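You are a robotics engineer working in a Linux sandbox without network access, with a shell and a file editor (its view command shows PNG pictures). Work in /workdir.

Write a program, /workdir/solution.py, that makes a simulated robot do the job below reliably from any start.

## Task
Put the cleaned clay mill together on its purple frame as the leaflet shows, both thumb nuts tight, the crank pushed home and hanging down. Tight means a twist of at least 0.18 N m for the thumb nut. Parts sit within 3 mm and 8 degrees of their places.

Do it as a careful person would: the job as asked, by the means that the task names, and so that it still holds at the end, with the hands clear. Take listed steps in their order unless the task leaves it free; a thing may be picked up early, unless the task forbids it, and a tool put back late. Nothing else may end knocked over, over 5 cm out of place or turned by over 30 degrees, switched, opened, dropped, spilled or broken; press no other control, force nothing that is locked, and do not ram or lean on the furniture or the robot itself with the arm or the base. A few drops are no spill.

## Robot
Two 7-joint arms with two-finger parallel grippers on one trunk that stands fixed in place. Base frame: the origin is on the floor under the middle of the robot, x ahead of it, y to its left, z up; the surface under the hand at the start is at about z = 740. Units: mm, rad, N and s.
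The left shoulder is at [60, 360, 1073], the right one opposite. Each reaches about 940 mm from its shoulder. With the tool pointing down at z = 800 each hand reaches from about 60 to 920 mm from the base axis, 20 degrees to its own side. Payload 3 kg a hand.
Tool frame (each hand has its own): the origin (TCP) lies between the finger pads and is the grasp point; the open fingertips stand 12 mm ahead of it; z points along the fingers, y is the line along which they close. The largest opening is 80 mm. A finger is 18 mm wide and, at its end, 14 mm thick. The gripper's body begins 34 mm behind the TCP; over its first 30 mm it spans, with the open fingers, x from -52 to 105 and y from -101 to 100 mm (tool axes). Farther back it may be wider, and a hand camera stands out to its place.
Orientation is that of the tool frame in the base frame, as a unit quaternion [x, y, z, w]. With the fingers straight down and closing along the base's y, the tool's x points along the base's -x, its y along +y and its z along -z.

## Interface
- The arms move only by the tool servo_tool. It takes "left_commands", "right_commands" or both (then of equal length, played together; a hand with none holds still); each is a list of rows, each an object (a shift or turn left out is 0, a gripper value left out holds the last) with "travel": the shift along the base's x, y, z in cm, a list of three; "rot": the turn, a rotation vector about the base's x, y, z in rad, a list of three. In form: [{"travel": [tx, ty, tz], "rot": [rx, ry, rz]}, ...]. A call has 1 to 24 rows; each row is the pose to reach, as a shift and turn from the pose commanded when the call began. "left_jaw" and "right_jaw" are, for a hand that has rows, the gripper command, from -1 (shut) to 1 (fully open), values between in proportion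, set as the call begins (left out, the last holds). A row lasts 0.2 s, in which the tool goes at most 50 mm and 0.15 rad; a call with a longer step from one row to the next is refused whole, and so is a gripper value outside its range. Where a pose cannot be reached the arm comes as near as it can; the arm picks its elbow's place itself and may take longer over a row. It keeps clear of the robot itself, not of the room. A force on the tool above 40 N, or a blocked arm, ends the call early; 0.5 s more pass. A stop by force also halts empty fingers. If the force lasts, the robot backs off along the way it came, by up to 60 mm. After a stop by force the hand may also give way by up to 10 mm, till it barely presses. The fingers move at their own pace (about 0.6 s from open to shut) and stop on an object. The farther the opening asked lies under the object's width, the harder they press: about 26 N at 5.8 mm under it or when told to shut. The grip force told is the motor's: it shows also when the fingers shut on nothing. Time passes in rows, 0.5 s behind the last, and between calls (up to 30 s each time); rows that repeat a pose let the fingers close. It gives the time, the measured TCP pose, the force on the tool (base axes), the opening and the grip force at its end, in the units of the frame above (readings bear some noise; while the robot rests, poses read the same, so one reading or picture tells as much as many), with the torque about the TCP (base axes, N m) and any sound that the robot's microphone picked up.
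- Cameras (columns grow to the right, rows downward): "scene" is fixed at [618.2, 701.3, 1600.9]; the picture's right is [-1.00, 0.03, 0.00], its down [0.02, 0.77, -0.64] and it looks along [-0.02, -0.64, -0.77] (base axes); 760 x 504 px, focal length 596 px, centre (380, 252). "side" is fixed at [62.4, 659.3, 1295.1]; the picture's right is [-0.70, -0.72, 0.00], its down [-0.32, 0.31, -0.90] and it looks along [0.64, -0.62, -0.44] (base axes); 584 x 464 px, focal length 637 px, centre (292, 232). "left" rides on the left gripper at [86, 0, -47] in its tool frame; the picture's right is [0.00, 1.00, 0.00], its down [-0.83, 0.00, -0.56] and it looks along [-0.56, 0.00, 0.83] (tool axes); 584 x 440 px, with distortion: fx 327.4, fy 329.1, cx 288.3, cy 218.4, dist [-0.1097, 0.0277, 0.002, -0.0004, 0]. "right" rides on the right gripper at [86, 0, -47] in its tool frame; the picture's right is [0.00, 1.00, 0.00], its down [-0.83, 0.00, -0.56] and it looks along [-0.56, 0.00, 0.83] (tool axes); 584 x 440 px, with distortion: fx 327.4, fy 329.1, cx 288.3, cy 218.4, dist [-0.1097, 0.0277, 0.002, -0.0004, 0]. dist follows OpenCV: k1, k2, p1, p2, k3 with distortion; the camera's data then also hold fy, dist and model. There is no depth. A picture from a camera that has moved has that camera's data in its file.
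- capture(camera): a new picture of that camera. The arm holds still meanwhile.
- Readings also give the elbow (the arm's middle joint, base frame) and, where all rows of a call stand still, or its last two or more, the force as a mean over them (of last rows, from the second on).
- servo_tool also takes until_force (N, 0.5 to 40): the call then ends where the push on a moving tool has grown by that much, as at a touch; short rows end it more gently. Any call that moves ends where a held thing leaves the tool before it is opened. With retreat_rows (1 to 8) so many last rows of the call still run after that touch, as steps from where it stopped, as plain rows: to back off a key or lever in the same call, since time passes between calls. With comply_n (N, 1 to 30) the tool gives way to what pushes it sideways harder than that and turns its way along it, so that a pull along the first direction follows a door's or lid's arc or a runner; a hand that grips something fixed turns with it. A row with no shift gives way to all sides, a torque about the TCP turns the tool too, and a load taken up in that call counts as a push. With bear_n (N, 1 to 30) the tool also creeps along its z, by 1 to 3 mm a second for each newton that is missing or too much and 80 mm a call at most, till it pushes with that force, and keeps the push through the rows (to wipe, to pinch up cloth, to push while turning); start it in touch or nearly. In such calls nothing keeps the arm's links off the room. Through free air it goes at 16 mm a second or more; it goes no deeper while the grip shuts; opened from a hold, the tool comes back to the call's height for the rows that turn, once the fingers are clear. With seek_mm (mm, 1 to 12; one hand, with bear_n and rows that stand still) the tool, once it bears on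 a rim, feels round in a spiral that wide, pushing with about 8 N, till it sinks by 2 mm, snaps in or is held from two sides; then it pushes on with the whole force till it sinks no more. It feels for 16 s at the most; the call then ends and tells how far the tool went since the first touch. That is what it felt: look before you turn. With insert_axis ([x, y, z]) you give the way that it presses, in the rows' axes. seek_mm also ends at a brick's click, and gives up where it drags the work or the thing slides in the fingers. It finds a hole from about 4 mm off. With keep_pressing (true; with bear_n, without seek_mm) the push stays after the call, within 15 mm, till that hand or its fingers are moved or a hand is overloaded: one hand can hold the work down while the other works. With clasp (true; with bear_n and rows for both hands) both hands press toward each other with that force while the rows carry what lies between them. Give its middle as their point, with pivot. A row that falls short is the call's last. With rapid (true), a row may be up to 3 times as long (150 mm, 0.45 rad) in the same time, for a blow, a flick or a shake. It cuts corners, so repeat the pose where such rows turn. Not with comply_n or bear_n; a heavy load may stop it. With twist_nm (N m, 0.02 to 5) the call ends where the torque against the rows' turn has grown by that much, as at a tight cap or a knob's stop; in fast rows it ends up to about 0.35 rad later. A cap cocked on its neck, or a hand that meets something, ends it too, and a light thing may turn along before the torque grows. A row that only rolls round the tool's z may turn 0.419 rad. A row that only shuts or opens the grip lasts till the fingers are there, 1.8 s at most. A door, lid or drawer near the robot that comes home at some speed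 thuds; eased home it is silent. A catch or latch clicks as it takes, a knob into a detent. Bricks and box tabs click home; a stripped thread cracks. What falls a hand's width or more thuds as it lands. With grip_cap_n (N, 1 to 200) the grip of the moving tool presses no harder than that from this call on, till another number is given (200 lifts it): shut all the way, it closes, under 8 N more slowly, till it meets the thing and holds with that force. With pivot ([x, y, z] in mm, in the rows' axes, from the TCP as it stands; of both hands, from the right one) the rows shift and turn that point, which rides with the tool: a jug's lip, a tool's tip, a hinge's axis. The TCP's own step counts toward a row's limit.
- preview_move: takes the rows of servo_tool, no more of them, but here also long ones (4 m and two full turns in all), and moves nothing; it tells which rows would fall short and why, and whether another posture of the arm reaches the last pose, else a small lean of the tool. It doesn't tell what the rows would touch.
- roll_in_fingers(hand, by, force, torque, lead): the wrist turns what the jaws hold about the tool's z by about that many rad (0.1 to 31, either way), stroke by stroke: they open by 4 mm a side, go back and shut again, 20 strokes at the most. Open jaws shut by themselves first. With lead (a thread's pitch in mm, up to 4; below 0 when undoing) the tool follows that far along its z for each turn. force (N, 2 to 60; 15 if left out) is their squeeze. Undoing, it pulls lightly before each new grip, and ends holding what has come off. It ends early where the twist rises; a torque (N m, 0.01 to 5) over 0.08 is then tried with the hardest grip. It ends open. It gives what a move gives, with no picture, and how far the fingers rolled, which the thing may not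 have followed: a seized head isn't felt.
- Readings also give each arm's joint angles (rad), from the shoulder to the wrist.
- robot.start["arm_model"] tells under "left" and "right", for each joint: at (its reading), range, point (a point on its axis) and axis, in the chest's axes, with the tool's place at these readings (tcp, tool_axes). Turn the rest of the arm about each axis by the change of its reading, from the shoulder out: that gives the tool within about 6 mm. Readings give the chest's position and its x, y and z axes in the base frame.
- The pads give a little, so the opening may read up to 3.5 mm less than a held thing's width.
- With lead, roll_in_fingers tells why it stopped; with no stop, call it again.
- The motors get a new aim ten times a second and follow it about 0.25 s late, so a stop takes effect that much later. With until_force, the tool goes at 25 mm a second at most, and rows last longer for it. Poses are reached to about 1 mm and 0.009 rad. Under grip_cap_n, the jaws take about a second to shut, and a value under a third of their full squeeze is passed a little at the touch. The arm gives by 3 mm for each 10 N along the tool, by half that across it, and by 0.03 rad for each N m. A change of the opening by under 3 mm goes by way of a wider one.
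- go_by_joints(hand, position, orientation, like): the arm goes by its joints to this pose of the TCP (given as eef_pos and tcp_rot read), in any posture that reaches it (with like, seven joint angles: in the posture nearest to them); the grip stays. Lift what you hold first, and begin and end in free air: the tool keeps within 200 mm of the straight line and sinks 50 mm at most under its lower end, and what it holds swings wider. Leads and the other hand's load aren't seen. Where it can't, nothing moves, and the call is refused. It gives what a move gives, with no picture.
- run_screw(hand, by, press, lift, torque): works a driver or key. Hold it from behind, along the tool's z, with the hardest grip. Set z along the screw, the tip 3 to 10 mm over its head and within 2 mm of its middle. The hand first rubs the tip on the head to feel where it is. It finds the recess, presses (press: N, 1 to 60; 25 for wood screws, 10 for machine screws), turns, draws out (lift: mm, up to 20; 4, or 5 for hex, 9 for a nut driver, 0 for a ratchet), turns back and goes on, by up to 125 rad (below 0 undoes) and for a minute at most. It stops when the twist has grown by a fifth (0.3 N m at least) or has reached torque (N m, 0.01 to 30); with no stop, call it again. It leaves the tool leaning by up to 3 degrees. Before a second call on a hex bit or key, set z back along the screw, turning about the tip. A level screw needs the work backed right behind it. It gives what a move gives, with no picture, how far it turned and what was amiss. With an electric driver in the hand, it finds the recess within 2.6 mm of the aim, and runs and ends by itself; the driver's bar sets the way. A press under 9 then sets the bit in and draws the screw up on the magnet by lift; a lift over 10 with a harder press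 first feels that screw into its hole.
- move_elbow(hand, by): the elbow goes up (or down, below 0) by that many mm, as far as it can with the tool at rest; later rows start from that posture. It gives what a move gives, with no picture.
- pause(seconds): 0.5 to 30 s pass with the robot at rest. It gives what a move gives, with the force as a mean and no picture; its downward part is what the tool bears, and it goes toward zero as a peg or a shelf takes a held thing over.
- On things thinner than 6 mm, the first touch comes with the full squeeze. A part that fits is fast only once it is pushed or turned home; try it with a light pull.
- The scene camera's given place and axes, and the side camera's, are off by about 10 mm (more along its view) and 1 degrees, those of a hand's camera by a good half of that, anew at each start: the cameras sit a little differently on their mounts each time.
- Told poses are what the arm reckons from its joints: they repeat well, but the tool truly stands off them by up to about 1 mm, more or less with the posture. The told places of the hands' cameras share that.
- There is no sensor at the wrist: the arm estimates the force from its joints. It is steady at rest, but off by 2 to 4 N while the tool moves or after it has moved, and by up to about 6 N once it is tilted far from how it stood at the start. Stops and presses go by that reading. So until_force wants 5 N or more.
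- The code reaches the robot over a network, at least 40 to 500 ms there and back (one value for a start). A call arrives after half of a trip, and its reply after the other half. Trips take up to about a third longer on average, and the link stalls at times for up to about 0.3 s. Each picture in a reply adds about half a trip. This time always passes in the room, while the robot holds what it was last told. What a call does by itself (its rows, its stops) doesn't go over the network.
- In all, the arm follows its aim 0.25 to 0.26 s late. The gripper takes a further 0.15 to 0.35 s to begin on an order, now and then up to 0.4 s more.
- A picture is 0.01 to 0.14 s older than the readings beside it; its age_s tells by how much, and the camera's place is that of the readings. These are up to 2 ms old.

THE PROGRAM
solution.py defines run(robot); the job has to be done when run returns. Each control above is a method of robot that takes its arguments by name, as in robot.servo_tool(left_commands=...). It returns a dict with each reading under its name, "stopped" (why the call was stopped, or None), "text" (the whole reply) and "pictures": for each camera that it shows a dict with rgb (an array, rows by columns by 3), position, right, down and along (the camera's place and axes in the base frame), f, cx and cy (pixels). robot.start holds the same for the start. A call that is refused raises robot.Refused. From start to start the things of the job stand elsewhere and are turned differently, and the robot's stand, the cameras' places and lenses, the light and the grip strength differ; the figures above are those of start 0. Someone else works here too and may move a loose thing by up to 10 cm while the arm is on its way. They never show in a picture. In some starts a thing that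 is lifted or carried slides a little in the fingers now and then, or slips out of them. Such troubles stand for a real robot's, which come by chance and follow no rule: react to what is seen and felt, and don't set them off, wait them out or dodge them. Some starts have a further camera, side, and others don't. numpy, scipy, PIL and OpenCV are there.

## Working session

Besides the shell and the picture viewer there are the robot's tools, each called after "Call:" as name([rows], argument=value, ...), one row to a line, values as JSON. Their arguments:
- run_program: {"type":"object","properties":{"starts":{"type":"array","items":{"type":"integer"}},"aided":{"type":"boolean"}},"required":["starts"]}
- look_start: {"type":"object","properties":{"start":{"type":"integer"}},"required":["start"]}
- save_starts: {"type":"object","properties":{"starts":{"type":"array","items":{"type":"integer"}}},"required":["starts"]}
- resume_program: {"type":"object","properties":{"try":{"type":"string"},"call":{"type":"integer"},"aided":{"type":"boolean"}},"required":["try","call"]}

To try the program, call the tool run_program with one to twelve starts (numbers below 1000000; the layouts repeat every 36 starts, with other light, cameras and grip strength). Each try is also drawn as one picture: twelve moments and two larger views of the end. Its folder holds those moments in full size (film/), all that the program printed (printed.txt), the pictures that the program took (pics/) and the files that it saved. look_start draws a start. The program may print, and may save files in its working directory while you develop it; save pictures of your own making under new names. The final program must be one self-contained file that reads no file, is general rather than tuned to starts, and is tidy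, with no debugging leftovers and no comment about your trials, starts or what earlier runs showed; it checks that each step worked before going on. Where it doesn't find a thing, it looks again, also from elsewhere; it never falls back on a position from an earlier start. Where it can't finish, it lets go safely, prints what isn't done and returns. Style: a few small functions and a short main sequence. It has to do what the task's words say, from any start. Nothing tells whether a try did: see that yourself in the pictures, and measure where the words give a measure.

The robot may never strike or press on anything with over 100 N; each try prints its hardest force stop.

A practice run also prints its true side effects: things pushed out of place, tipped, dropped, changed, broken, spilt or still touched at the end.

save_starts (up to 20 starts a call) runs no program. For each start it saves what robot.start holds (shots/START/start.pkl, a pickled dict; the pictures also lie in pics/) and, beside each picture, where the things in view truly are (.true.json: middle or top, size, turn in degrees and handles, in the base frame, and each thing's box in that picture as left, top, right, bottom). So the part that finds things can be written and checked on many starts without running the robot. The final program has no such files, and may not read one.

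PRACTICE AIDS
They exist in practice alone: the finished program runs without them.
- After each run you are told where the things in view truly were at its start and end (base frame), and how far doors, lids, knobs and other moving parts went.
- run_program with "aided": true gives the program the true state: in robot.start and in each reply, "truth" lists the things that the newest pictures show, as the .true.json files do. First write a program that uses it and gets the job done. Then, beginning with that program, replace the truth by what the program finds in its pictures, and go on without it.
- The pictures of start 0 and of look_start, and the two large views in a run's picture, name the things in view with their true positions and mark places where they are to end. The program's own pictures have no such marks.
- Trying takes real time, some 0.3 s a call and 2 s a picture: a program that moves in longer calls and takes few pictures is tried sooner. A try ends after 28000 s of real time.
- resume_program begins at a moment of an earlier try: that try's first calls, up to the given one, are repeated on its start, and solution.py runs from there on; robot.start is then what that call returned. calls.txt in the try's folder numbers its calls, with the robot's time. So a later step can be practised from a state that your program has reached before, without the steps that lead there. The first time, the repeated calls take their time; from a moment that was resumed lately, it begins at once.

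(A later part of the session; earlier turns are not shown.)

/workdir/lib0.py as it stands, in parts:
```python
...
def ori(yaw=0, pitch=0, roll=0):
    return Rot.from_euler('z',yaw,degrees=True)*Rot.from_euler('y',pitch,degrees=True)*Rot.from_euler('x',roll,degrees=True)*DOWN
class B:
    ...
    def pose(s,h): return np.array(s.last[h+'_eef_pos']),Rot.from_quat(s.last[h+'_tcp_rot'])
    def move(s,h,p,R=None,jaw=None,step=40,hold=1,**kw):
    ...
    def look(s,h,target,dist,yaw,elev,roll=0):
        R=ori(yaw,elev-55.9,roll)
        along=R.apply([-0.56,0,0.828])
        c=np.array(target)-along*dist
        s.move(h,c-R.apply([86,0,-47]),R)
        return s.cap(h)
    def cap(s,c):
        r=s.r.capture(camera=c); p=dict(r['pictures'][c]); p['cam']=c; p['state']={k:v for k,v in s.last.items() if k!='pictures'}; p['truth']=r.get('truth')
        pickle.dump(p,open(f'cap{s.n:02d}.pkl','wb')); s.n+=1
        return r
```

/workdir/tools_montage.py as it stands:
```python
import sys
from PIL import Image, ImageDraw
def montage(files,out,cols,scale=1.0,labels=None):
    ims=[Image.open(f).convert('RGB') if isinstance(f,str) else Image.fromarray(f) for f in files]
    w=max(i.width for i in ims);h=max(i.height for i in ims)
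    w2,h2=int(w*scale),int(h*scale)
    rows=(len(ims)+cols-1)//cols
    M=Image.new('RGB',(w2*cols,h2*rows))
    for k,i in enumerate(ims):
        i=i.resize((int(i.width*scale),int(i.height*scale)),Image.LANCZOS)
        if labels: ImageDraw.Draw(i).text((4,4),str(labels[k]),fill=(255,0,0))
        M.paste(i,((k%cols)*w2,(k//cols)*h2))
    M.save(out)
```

View /workdir/tmp/a.png

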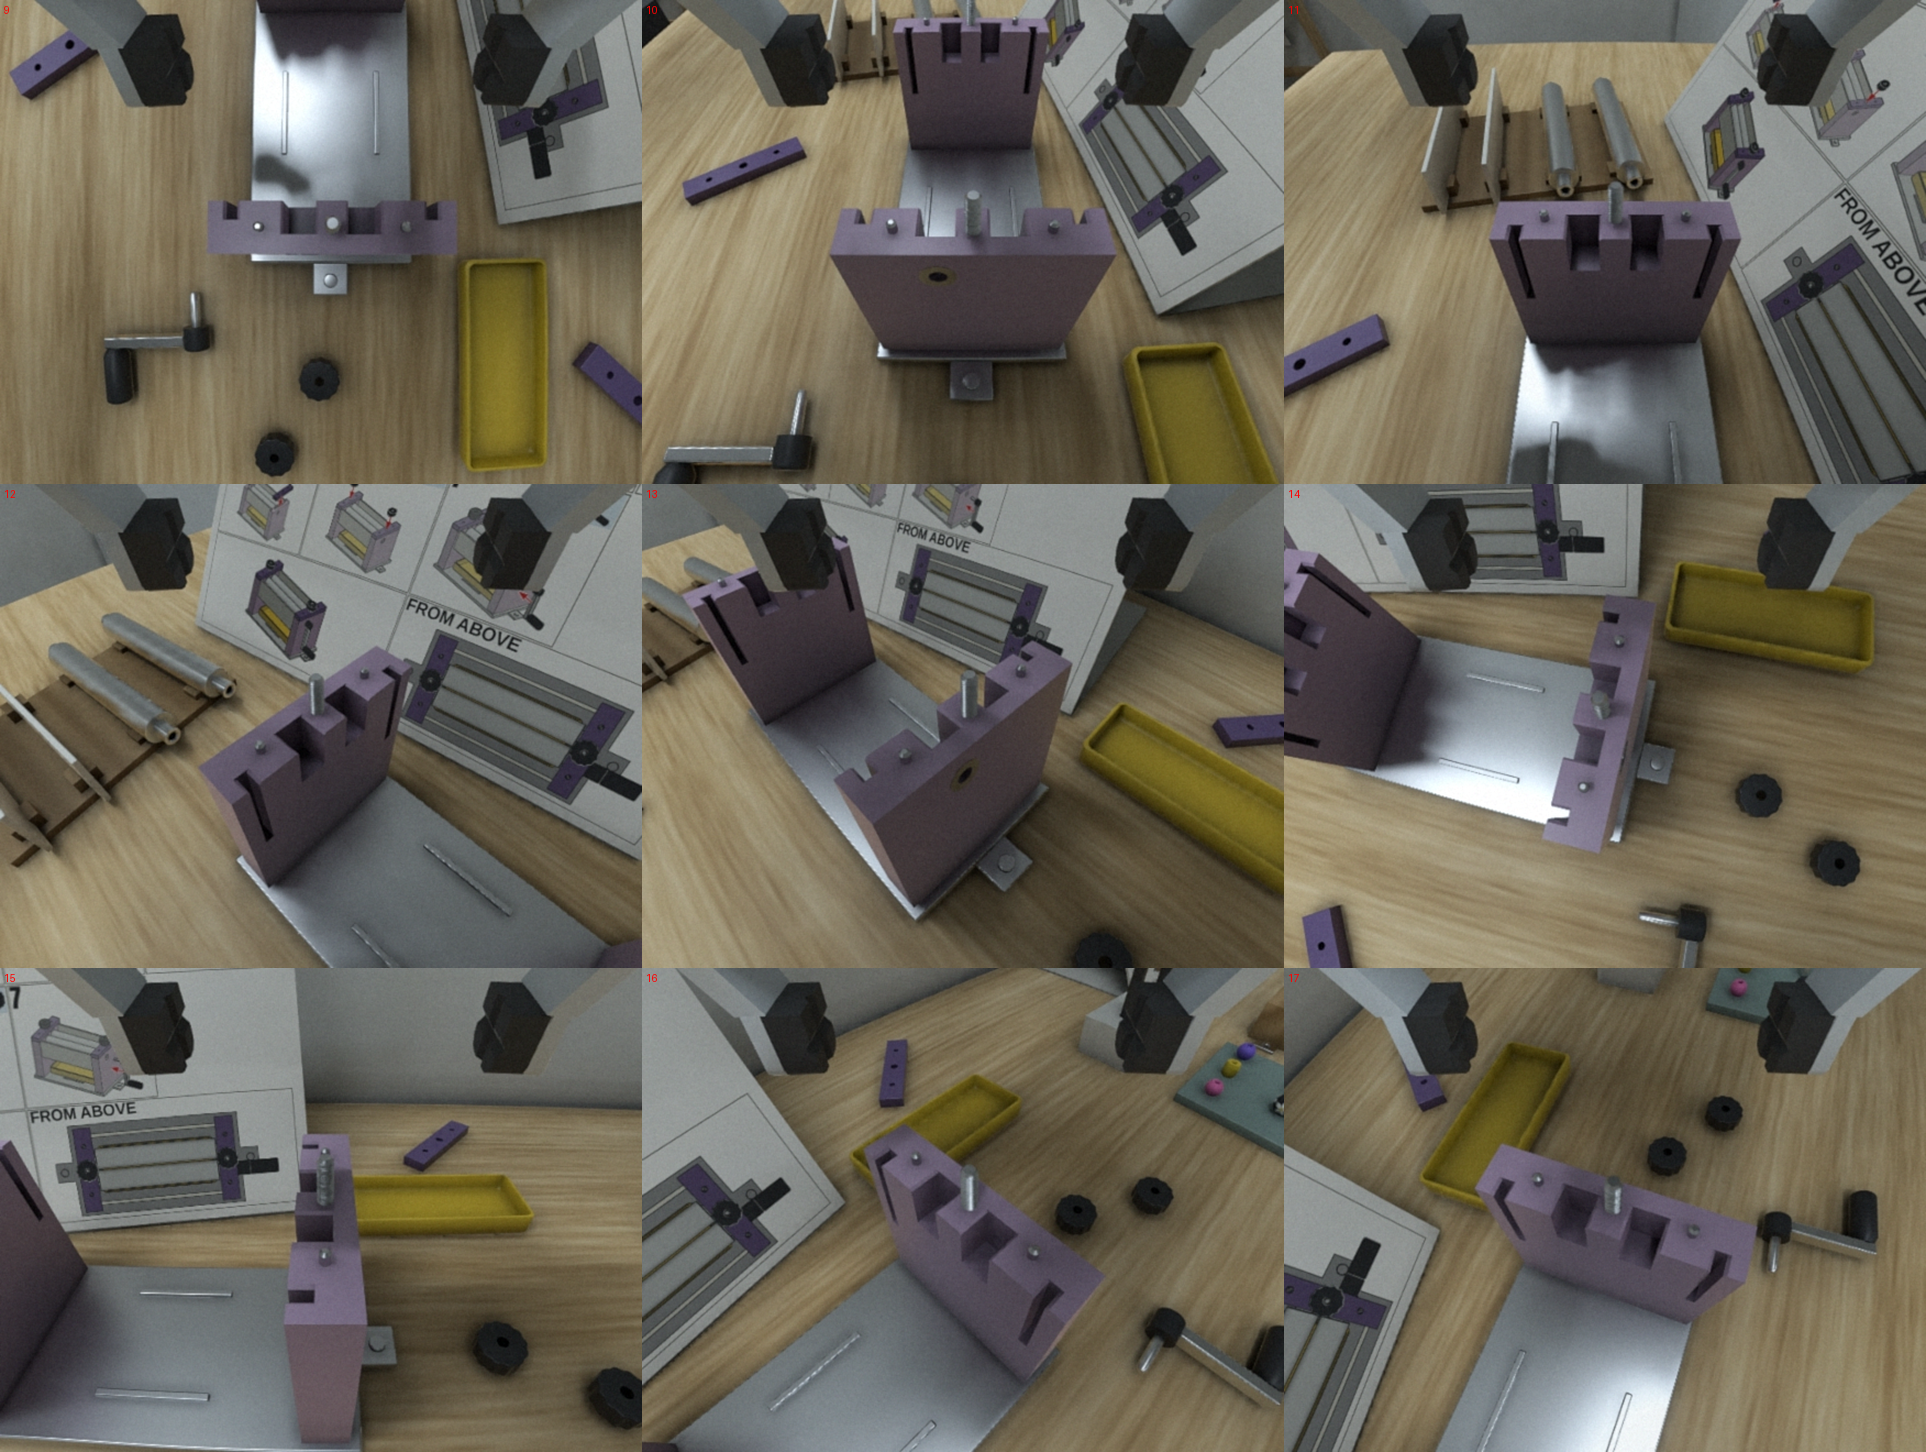

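View /workdir/tmp/b.png

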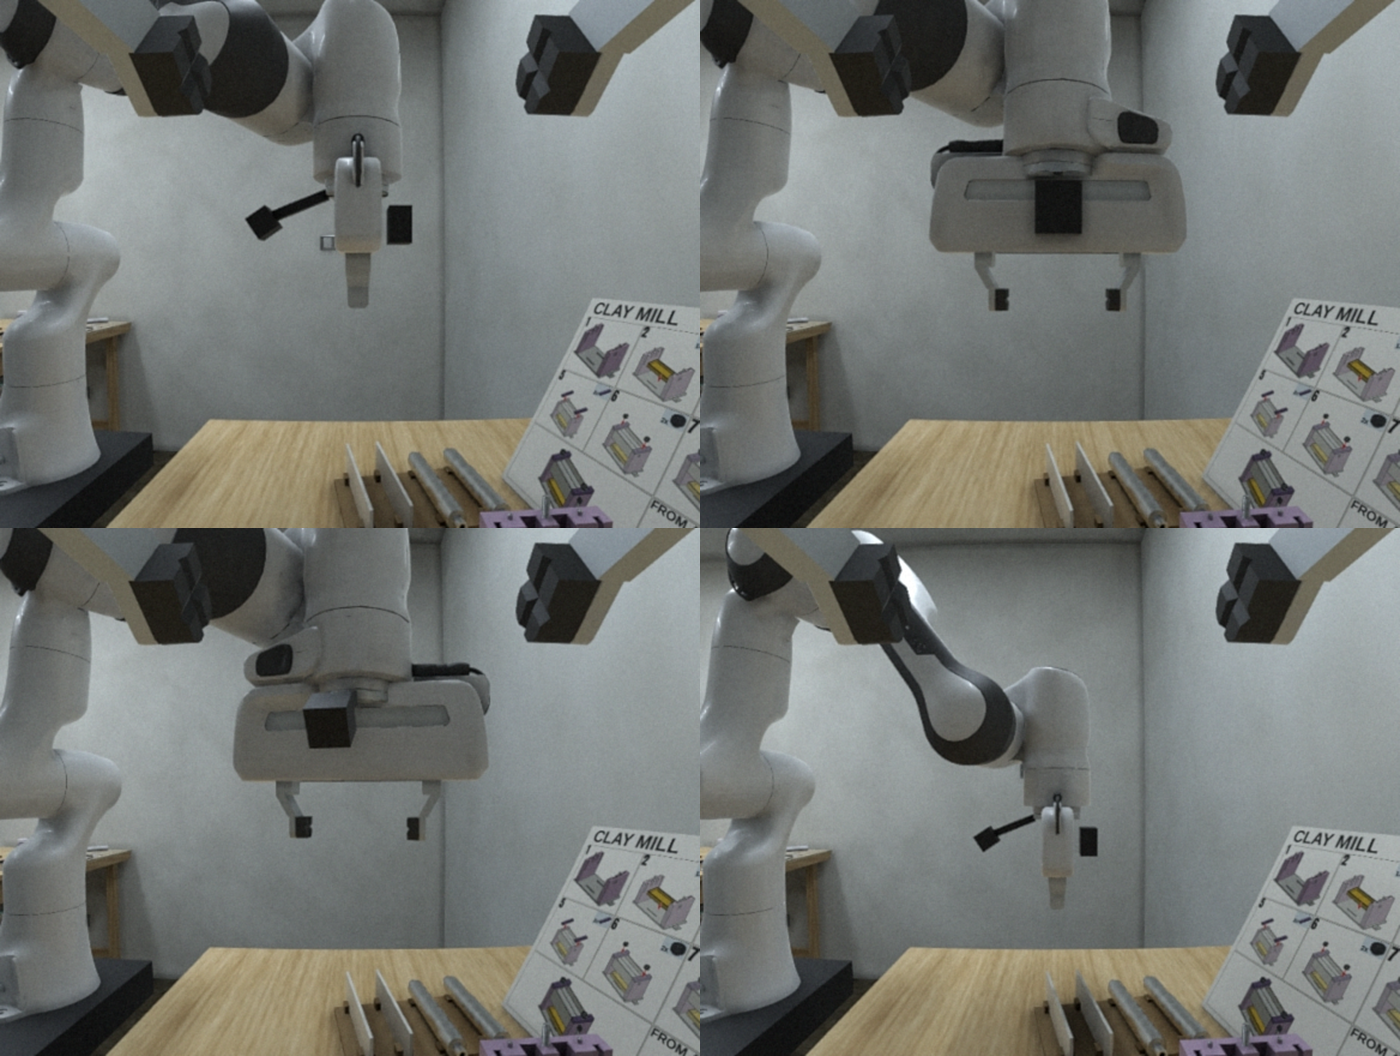

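```bash
cd /workdir && cat > v0.py <<'E'
import numpy as np, cv2, pickle, glob, time
from scipy.spatial.transform import Rotation as Rot
from scipy.optimize import least_squares
class View:
    def __init__(s,p,mount=None):
        s.rgb=p['rgb']; s.p0=np.array(p['position'],float)
        s.R0=Rot.from_matrix(np.array([p['right'],p['down'],p['along']]).T).as_matrix()
        s.K=np.array([[p['f'],0,p['cx']],[0,p.get('fy',p['f']),p['cy']],[0,0,1.]]); s.d=np.array(p.get('dist',np.zeros(5)),float)
        s.raw=p
        s.set(np.zeros(6) if mount is None else mount)
    def set(s,m):
        s.R=s.R0@Rot.from_rotvec(m[3:]).as_matrix(); s.p=s.p0+s.R0@m[:3]
    def project(s,P):
        c=(np.asarray(P,float)-s.p)@s.R
        z=np.maximum(c[...,2],1e-3); x=c[...,0]/z; y=c[...,1]/z
        r=np.minimum(x*x+y*y,4); k1,k2,p1,p2,k3=s.d
        g=1+k1*r+k2*r*r+k3*r**3
        u=x*g+2*p1*x*y*(r<4)+p2*(r+2*x*x)*(r<4); v=y*g+p1*(r+2*y*y)*(r<4)+2*p2*x*y*(r<4)
        return np.stack([u*s.K[0,0]+s.K[0,2],v*s.K[1,1]+s.K[1,2]],-1)
    def norm(s,uv):
        n=cv2.undistortPointsIter(np.asarray(uv,float).reshape(-1,1,2),s.K,s.d,None,None,(3,30,1e-8))[:,0]
        return np.c_[n,np.ones(len(n))]
    def rays(s,uv): return s.norm(uv)@s.R.T
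    def plane(s,uv,z):
        r=s.rays(uv); return s.p+r*((z-s.p[2])/r[:,2:])
def load(run): return [pickle.load(open(f,'rb')) for f in sorted(glob.glob(f'/workdir/runs/{run}/cap*.pkl'))]
E
cat > t1.py <<'E'
from v0 import *
V=[View(p) for p in load('005_start0')[:18]]
def ortho(v,z=740,x0=350,y0=-500,nx=600,ny=950):
    X,Y=np.meshgrid(np.arange(nx)+x0,np.arange(ny)+y0)
    P=np.stack([X,Y,np.full(X.shape,z)],-1)
    uv=v.project(P).astype(np.float32)
    f=cv2.GaussianBlur(v.rgb,(0,0),1.5).astype(np.float32)+3
    rg=np.log(f[...,0]/f[...,1]); gb=np.log(f[...,1]/f[...,2])
    wood=((gb>0.22)&(gb<0.75)&(rg>0.04)&(rg<0.3)&(f[...,1]>45)).astype(np.uint8)
    wood=cv2.erode(wood,np.ones((9,9),np.uint8))
    g=np.log(v.rgb.astype(np.float32).mean(2)+5)
    o=cv2.remap(g,uv[...,0],uv[...,1],cv2.INTER_LINEAR); m=cv2.remap(wood,uv[...,0],uv[...,1],cv2.INTER_NEAREST)
    D=P-v.p; dist=np.linalg.norm(D,axis=-1)
    m=m*(dist<480)*(-D[...,2]/dist>0.55)
    return cv2.GaussianBlur(o,(0,0),1.0)-cv2.GaussianBlur(o,(0,0),4),m
def match(V,z):
    O=[ortho(v,z) for v in V]; M=[]
    H=20;S=14
    ok=[cv2.erode(m.astype(np.uint8),np.ones((2*H+9,2*H+9),np.uint8)) for o,m in O]
    for i in range(len(V)):
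        for j in range(i):
            both=ok[i]&ok[j]
            for y in range(40,900,25):
                for x in range(40,550,25):
                    if not both[y,x]: continue
                    c=cv2.matchTemplate(O[j][0][y-H-S:y+H+S+1,x-H-S:x+H+S+1],O[i][0][y-H:y+H+1,x-H:x+H+1],cv2.TM_CCOEFF_NORMED)
                    _,mx,_,(a,b)=cv2.minMaxLoc(c)
                    if mx<0.6 or min(a,b)==0 or max(a,b)==2*S: continue
                    g=np.array([c[b,a+1]-c[b,a-1],c[b+1,a]-c[b-1,a]])/2
                    hxy=(c[b+1,a+1]+c[b-1,a-1]-c[b+1,a-1]-c[b-1,a+1])/4
                    Hs=-np.array([[c[b,a+1]+c[b,a-1]-2*mx,hxy],[hxy,c[b+1,a]+c[b-1,a]-2*mx]])
                    w=np.linalg.eigvalsh(Hs)
                    if w[0]<0.005: continue
                    d=np.linalg.solve(Hs,g)
                    Pi=np.array([350+x,-500+y,z]); Pj=Pi+[a-S+d[0],b-S+d[1],0]
                    M.append((i,j,(Pi-V[i].p)@V[i].R,(Pj-V[j].p)@V[j].R,mx,w))
    return M
def solve(V,M,x0):
    I=np.array([m[0] for m in M]);J=np.array([m[1] for m in M]);A=np.array([m[2] for m in M]);B=np.array([m[3] for m in M])
    def res(x):
        for v in V: v.set(x[:6])
        R=np.array([v.R for v in V]);p=np.array([v.p for v in V])
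        def hit(I,A):
            r=np.einsum('nij,nj->ni',R[I],A); return p[I]+r*((x[6]-p[I,2])/r[:,2])[:,None]
        return (hit(I,A)-hit(J,B))[:,:2].ravel()
    s=least_squares(res,x0,loss='cauchy',f_scale=0.5,x_scale=[1,1,1,.003,.003,.003,1])
    r=res(s.x).reshape(-1,2)
    return s.x,r,I,J
if __name__=='__main__':
  for sel in (range(18),range(9),range(9,18),[0,1,3,4,5,6]):
    W=[V[k] for k in sel]
    x=np.r_[np.zeros(6),740]
    for v in W: v.set(x[:6])
    for it in range(2):
        t=time.time();M=match(W,x[6]); x,r,I,J=solve(W,M,x)
        print(len(M),x[:3].round(2),np.degrees(x[3:6]).round(3),x[6].round(2),np.median(np.abs(r),0).round(3),np.median([m[4] for m in M]).round(2),round(time.time()-t,1))
    if len(W)==18: np.save('tmp/mount0.npy',x)
E
python3 t1.py
```

```text
126 [ 2.77 -4.45  2.22] [-0.27   0.202  0.098] 740.01 [0.111 0.92 ] 0.83 2.1
114 [ 2.76 -4.12  1.74] [-0.205  0.193  0.058] 739.8 [0.115 1.028] 0.85 1.7
30 [ 2.2  -4.2   1.81] [-0.252  0.292  0.06 ] 740.58 [0.128 0.706] 0.86 0.9
17 [ 2.9  -3.97  1.35] [-0.201  0.184  0.102] 740.42 [0.09  0.878] 0.87 0.9
31 [ 1.6  -2.39 25.58] [-0.088  0.444  0.11 ] 759.18 [0.078 0.688] 0.82 0.9
8 [-10.4    3.63  57.51] [ 1.897  5.06  -2.883] 782.24 [0.148 0.391] 0.85 0.8
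7 [ 2.24 -0.96  2.17] [0.21  0.216 0.495] 741.18 [0.045 0.283] 0.79 0.5
3 [-15.13 -23.19 142.67] [-0.991  8.311 -4.55 ] 704.0 [0.032 0.27 ] 0.91 0.6
```

```bash
cd /workdir && python3 - <<'E'
import re
s=open('t1.py').read()
s=s.replace("if w[0]<0.005: continue","if w[0]<=0: continue").replace("V[j].R,mx,w))","V[j].R,mx,np.linalg.cholesky(Hs/w[1])))")
s=s.replace("return (hit(I,A)-hit(J,B))[:,:2].ravel()","return np.einsum('ni,nij->nj',(hit(I,A)-hit(J,B))[:,:2],L).ravel()").replace("    def res(x):","    L=np.array([m[5] for m in M])\n    def res(x):").replace("f_scale=0.5","f_scale=0.25")
open('t1.py','w').write(s)
E
python3 t1.py; python3 -c "
from t1 import *
from tools_montage import *
O=[ortho(v) for v in V[:6]]
montage([np.clip(128+o*m*1500,0,255).astype(np.uint8) for o,m in O],'tmp/a.png',6,0.5)
"
```

```text
238 [ 2.68 -4.32  1.39] [-0.249  0.218  0.048] 739.62 [0.095 0.132] 0.86 1.9
227 [ 2.66 -4.35  1.55] [-0.256  0.216  0.049] 739.75 [0.103 0.139] 0.86 1.6
54 [ 2.62 -4.42  1.76] [-0.264  0.252  0.138] 740.07 [0.059 0.135] 0.89 0.7
47 [ 3.05 -4.58 -1.03] [-0.258  0.158  0.143] 738.47 [0.06  0.145] 0.9 0.8
51 [ 1.71 -3.28 19.53] [-0.282  0.383  0.072] 754.56 [0.07  0.109] 0.84 0.9
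11 [ 2.92 -6.02 19.17] [-0.881  0.111 -0.595] 754.45 [0.044 0.078] 0.91 0.9
11 [ 2.46 -1.41  1.27] [0.116 0.185 0.334] 741.08 [0.028 0.113] 0.83 1.0
9 [ 1.54 -1.38  0.59] [0.117 0.356 0.35 ] 741.43 [0.02  0.097] 0.84 0.8
```

View /workdir/tmp/a.png

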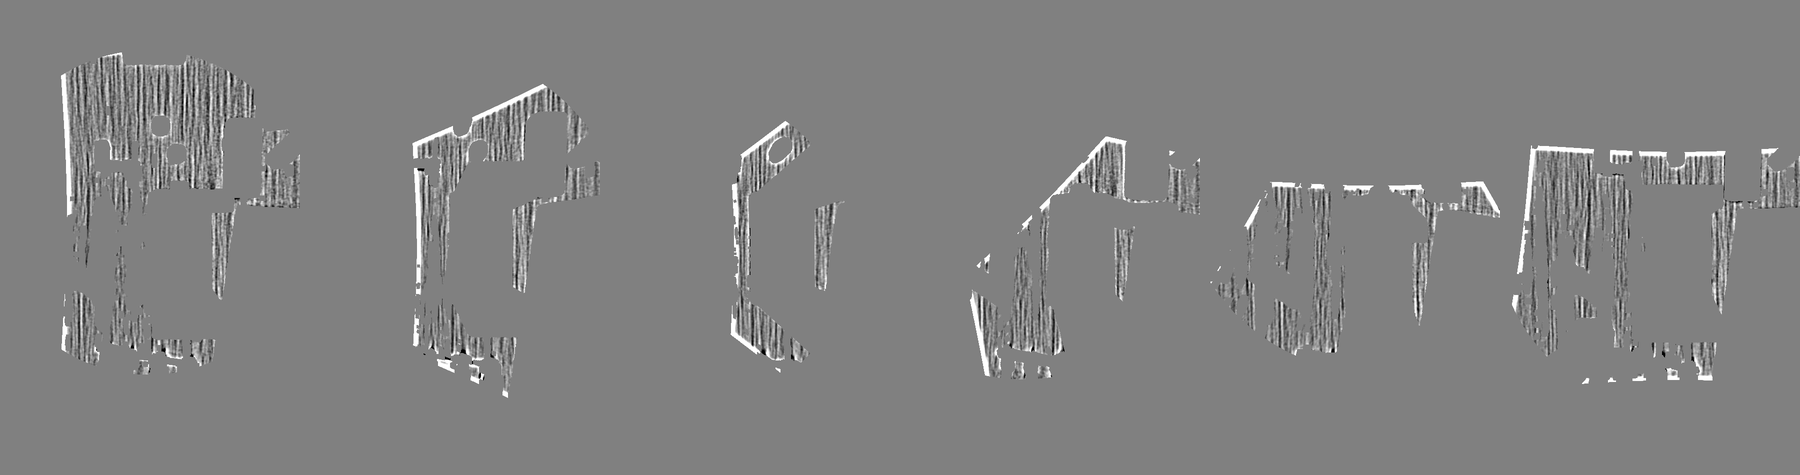

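```bash
cd /workdir && cat > t2.py <<'E'
from v0 import *
from tools_montage import *
m=np.load('tmp/mount0.npy')[:6]
V=[View(p,m) for p in load('005_start0')[:18]]
def tri(obs):
    A=np.zeros((3,3));b=np.zeros(3)
    for k,(x,y) in obs.items():
        c=(k-9)%3;r=(k-9)//3
        uv=[583-((x-642*c+.5)/1.1-.5),439-((y-484*r+.5)/1.1-.5)]
        d=V[k].rays([uv])[0];d/=np.linalg.norm(d);M=np.eye(3)-np.outer(d,d);A+=M;b+=M@V[k].p
    return np.linalg.solve(A,b).round(1)
def rect(v,o,a,b,ra,rb,s=8):
    A,B=np.meshgrid(np.arange(ra[0],ra[1],1/s),np.arange(rb[1],rb[0],-1/s))
    uv=v.project(np.array(o)+A[...,None]*np.array(a)+B[...,None]*np.array(b)).astype(np.float32)
    im=cv2.remap(v.rgb,uv[...,0],uv[...,1],cv2.INTER_CUBIC)
    im=(255*(im/255.)**0.7).astype(np.uint8)
    for t in range(int(np.ceil(ra[0]/10))*10,int(ra[1]),10):
        x=int((t-ra[0])*s); cv2.line(im,(x,0),(x,12),(255,255,0),1); cv2.putText(im,str(t),(x+2,22),0,.4,(255,255,0))
    for t in range(int(np.ceil(rb[0]/10))*10,int(rb[1]),10):
        y=int((rb[1]-t)*s); cv2.line(im,(0,y),(12,y),(255,255,0),1); cv2.putText(im,str(t),(14,y+4),0,.4,(255,255,0))
    return im
if __name__=='__main__':
    print('outer near top',tri({9:(208,253),10:(831,254),13:(864,838),14:(1600,851),15:(367,1324),16:(1105,1277)}))
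    print('outer far top',tri({9:(456,253),10:(1116,254),13:(1071,661),14:(1653,601),15:(350,1135),16:(903,1126)}))
    print('inner near top',tri({9:(209,201),13:(834,776),14:(1543,839),15:(285,1324),16:(1086,1305)}))
    print('stud top',tri({9:(333,223),10:(974,196),13:(969,676),15:(326,1152),16:(969,1170),17:(1613,1182)}))
    print('stud2 top',tri({11:(1616,185),12:(316,678)}))
    print('pin top',tri({9:(259,226),10:(891,223),13:(904,752),14:(1584,786),16:(1034,1250)}))
    print('hole',tri({10:(937,276),13:(965,774)}))
    print('l inner near top',tri({11:(1490,239),12:(222,804),10:(894,34)}))
    print('l inner far top',tri({11:(1740,239),12:(408,666)}))
    print('base corner',tri({10:(878,357),13:(918,915),9:(252,262)}),tri({10:(1066,357),13:(1048,787),9:(410,262)}))
    print('rib',tri({9:(285,153),14:(1518,779),15:(208,1396)}),tri({9:(376,153),14:(1543,690),15:(232,1294),16:(858,1335)}),tri({9:(375,72),14:(1468,675),15:(141,1293),16:(772,1410)}))
E
python3 t2.py
```

```text
outer near top [653.  -98.7 843.9]
outer far top [757.4 -98.2 844.9]
inner near top [653.4 -78.9 850.1]
stud top [705.8 -87.7 864.1]
stud2 top [705.4  88.3 863.6]
pin top [675.6 -87.6 849. ]
hole [691.6 -99.2 831.2]
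l inner near top [652.4  81.5 841.5]
l inner far top [758.   79.1 843.1]
base corner [ 652.2 -104.4  749. ] [ 760.5 -104.1  745.9]
rib [674.  -29.2 747.3] [737.4 -29.1 746.6] [737.1  29.6 746.2]
```

```bash
cd /workdir && python3 -c "
from t2 import *
o=np.array([705.4,0.2,740])
a=rect(V[9],o+[0,0,104],[1,0,0],[0,1,0],(-60,60),(-108,-66))
b=rect(V[10],o+[0,0,104],[1,0,0],[0,1,0],(-60,60),(-108,-66))
c=rect(V[11],o+[0,77,0],[1,0,0],[0,0,1],(-60,60),(46,130))
d=rect(V[10],o+[0,-99,0],[1,0,0],[0,0,1],(-60,60),(70,112))
e=rect(V[10],o+[0,-88,0],[1,0,0],[0,0,1],(-60,60),(90,132))
f=rect(V[17],o+[0,-77,0],[1,0,0],[0,0,1],(-60,60),(46,130))
Image.fromarray(np.hstack([np.vstack([a,b,c]),np.vstack([d,e,f])])).save('tmp/a.png')
"
```

```text
(no output)
```

View /workdir/tmp/a.png

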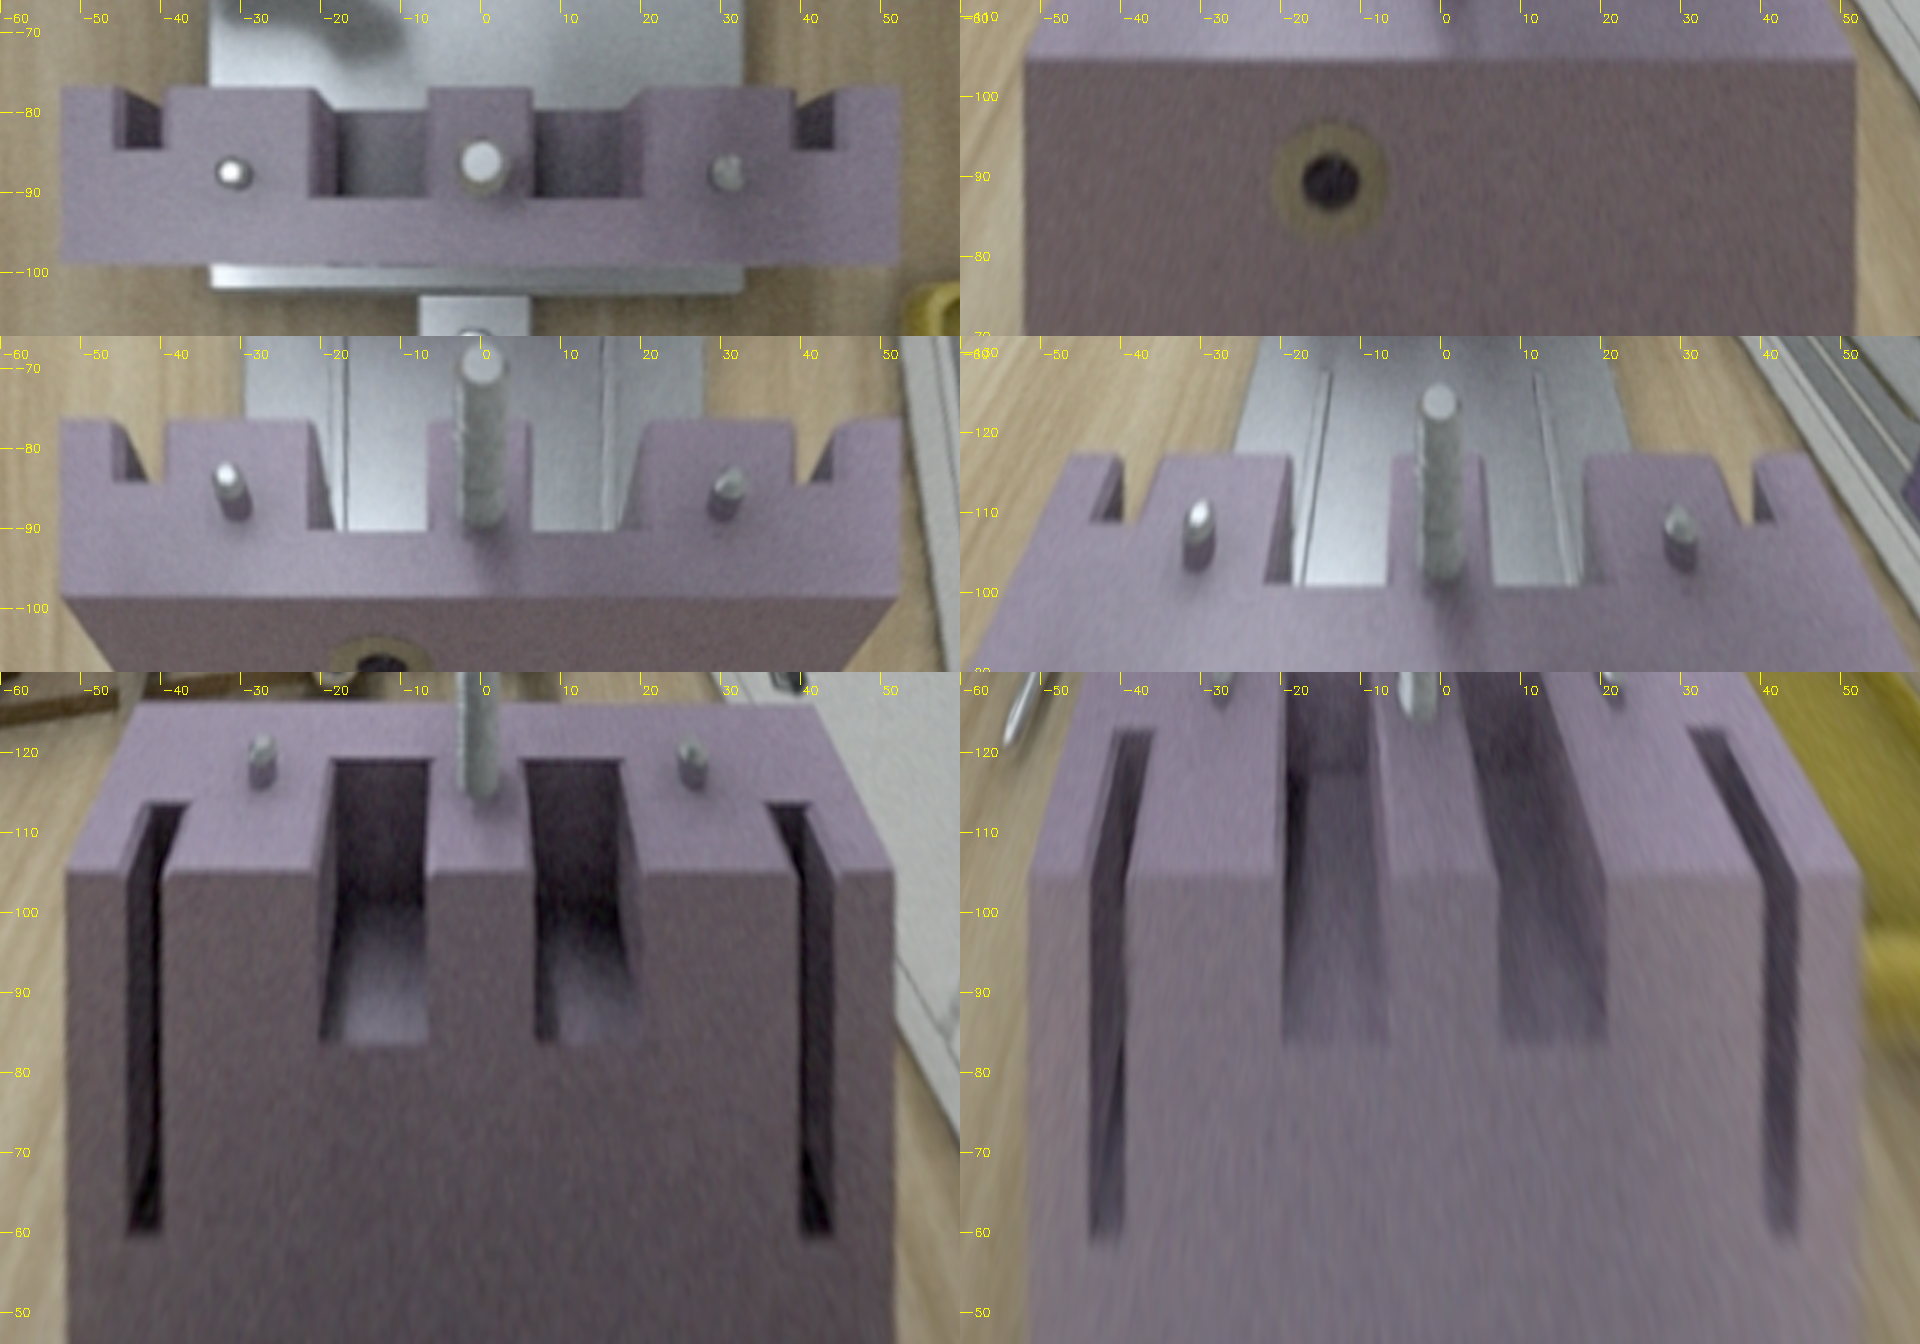

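```bash
cd /workdir && cat lib0.py > solution.py; cat >> solution.py <<'E'
def run(robot):
    b=B(robot)
    h='left'
    for t,yaw,el,d in [([640,285,765],10,88,190),([640,285,765],10,55,190),([560,270,770],10,35,160),([680,293,763],10,70,135),([630,370,765],-80,40,130),([630,285,765],-80,85,200),([650,200,765],70,60,160),([508,57,745],0,88,130),([508,57,745],-57,45,120)]:
        b.look(h,t,d,yaw,el)
        b.move(h,b.pose(h)[0]+[0,0,60])
    b.move(h,[550,100,950],ori())
    for yaw,el,d in [(0,88,240),(0,50,200),(-45,45,220),(-90,50,230),(-90,85,230),(-150,80,230)]:
        b.look(h,[705,0,830],d,yaw,el)
    b.move(h,[450,400,1000],ori())
    for j in (1,0,-0.5,-1):
        b.move(h,[450,400,1000],ori(),jaw=j,hold=5); b.cap(h)
    h='right'
    for t,yaw,el,d in [([583,-164,749],0,88,130),([583,-164,749],0,45,130),([583,-164,749],90,45,130),([667,-237,750],0,88,110),([667,-237,750],0,35,110),([825,-174,749],0,60,180),([825,-174,749],20,35,180)]:
        b.look(h,t,d,yaw,el)
        b.move(h,b.pose(h)[0]+[0,0,100])
    b.move(h,[450,-300,1000],ori())
    for j in (1,0,-0.5,-1):
        b.move(h,[450,-300,1000],ori(),jaw=j,hold=5); b.cap(h)
E
```

```text
(no output)
```

Call:
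run_program(starts=[0], aided=true)

```text
start 0: the program ran to its end; ended at 103 s after 79 calls; force stops 1, the hardest at 40 N; side effects: none; picture: runs/006_start0/film.png
truly, at the start (base frame, mm): steel roller middle [652.0, 289.0, 763.0], turned -170.0 degrees; scraper plate middle [551.0, 271.0, 771.0], turned -80.0 degrees; bearing cover middle [930.0, -205.0, 745.0], turned -131.0 degrees; steel roller middle [708.0, 298.0, 763.0], turned 10.0 degrees; scraper plate middle [595.0, 278.0, 771.0], turned -80.0 degrees; bearing cover middle [508.0, 57.0, 745.0], turned 123.0 degrees; catch tray middle [825.0, -174.0, 749.0], turned -88.0 degrees; crank handle middle [583.0, -164.0, 749.0], turned -87.0 degrees; thumb nut middle [698.0, -183.0, 748.0], turned -123.0 degrees; thumb nut middle [667.0, -237.0, 748.0], turned 81.0 degrees; drying rest middle [630.0, 285.0, 750.0], turned -80.0 degrees; black daisy bead middle [625.0, -417.0, 759.0], turned 127.0 degrees; pink round bead middle [685.0, -394.0, 756.0], turned -159.0 degrees; pen blank middle [795.0, -405.0, 822.0], turned -90.0 degrees; yellow drum bead middle [685.0, -440.0, 757.0], turned 164.0 degrees; silver end cap middle [625.0, -463.0, 756.0], turned 90.0 degrees
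truly, at the end (base frame, mm): steel roller middle [652.0, 289.0, 763.0], turned -170.0 degrees; scraper plate middle [551.0, 271.0, 771.0], turned -80.0 degrees; bearing cover middle [930.0, -205.0, 745.0], turned -131.0 degrees; steel roller middle [708.0, 298.0, 763.0], turned 10.0 degrees; scraper plate middle [595.0, 278.0, 771.0], turned -80.0 degrees; bearing cover middle [508.0, 57.0, 745.0], turned 123.0 degrees; catch tray middle [825.0, -174.0, 749.0], turned -88.0 degrees; crank handle middle [583.0, -164.0, 749.0], turned -87.0 degrees; thumb nut middle [698.0, -183.0, 748.0], turned -123.0 degrees; thumb nut middle [667.0, -237.0, 748.0], turned 81.0 degrees; black daisy bead middle [625.0, -417.0, 759.0], turned 127.0 degrees; drying rest middle [630.0, 285.0, 750.0], turned -80.0 degrees; silver end cap middle [625.0, -463.0, 756.0], turned 90.0 degrees; pink round bead middle [685.0, -394.0, 756.0], turned -159.0 degrees; bead board middle [655.0, -440.0, 748.0], turned -90.0 degrees; yellow drum bead middle [685.0, -440.0, 757.0], turned 164.0 degrees
short [744.62309149   0.         984.24502916] [-51.52309149  27.2         -8.84502916] asp_force: 0.0
right_joint angles: [0.098, -0.035, 0.061, 2.019, 0.002, 1.157, 0.159]
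right_elbow: [130.0, -348.0, 1392.0]
left joints allow a turn about the tool's z of: [4.189, -1.571]
chest position: [-0.0, 0.2, 1073.0]
chest axes: [[1.0, 0.0, 0.0001], [0.0, 1.0, -0.0001], [-0.0001, 0.0001, 1.0]]
short [705.         -32.36249582 976.14904195] [-0.1        11.46249582 -1.34904195] _grasp_force: 0.1
right_joint angles: [0.099, -0.035, 0.063, 2.019, 0.002, 1.157, 0.159]
right_elbow: [130.0, -348.0, 1392.0]
left joints allow a turn about the tool's z of: [2.793, 0.0]
chest position: [0.2, -0.1, 1073.0]
chest axes: [[1.0, 0.0, -0.0001], [0.0, 1.0, 0.0002], [0.0001, -0.0002, 1.0]]
STOP stopped in row 10 (right hand): the force on the tool passed its limit at 40 N (the readings are from after the stop); the commanded pose is now the measured one
```

```bash
cd /workdir && python3 -c "
from v0 import *
from tools_montage import *
P=load('006_start0')
for k in range(8,15): print(k,P[k]['state']['left_eef_pos'],P[k]['state']['left_joint angles'],P[k]['state']['time_s'],[ (a,b) for a,b in P[k]['state'].items() if 'hand' in a], (P[k]['position']-Rot.from_quat(P[k]['state']['left_tcp_rot']).apply([85.6,0,-47.2])).round(1))
ims=[p['rgb'][::-1,::-1].copy() for p in P]
s=[0,2,3,4,7,19,20,23,25]
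montage([ims[k] for k in s],'tmp/a.png',3,1.1,s)
"; grep -n -B2 -A2 stop runs/006_start0/calls.txt | head
```

```text
8 [512.3, 49.7, 800.5] [0.283, 0.48, 0.269, 2.321, -0.206, 0.188, -0.284] 34.5 [] [512.2  50.8 800.7]
9 [693.1, 27.2, 975.4] [0.368, 1.11, 0.19, 0.538, 0.023, 1.873, 0.489] 40.2 [('left hand out of reach, approached as far as the arm can', 'row 5 (row 5: the arm is stretched; short by 22.0 mm and 0.052 rad)')] [693.2  27.8 975.5]
10 [666.9, -0.2, 945.1] [0.445, 0.567, 0.122, 1.613, -0.157, 0.887, 0.641] 42.3 [] [6.668e+02 7.000e-01 9.453e+02]
11 [661.2, 44.4, 955.9] [0.188, 0.452, 0.312, 1.833, -0.119, 0.696, -0.243] 44.6 [] [661.2  44.9 955.6]
12 [705.2, 56.8, 967.7] [0.07, 0.628, 0.442, 1.51, -0.185, 1.018, -1.049] 46.9 [] [705.   57.5 967.5]
13 [704.9, -20.9, 974.8] [0.571, 1.138, 0.206, 0.513, -0.522, 1.763, -0.915] 48.9 [('left hand out of reach, approached as far as the arm can', 'row 5 (row 5: the arm is stretched; short by 12.0 mm and 0.087 rad)')] [705.  -19.6 975.1]
14 [687.6, -9.0, 978.5] [0.276, 0.6, 0.41, 1.553, -0.757, 0.977, -1.595] 51.6 [] [688.   -8.2 979.1]
```

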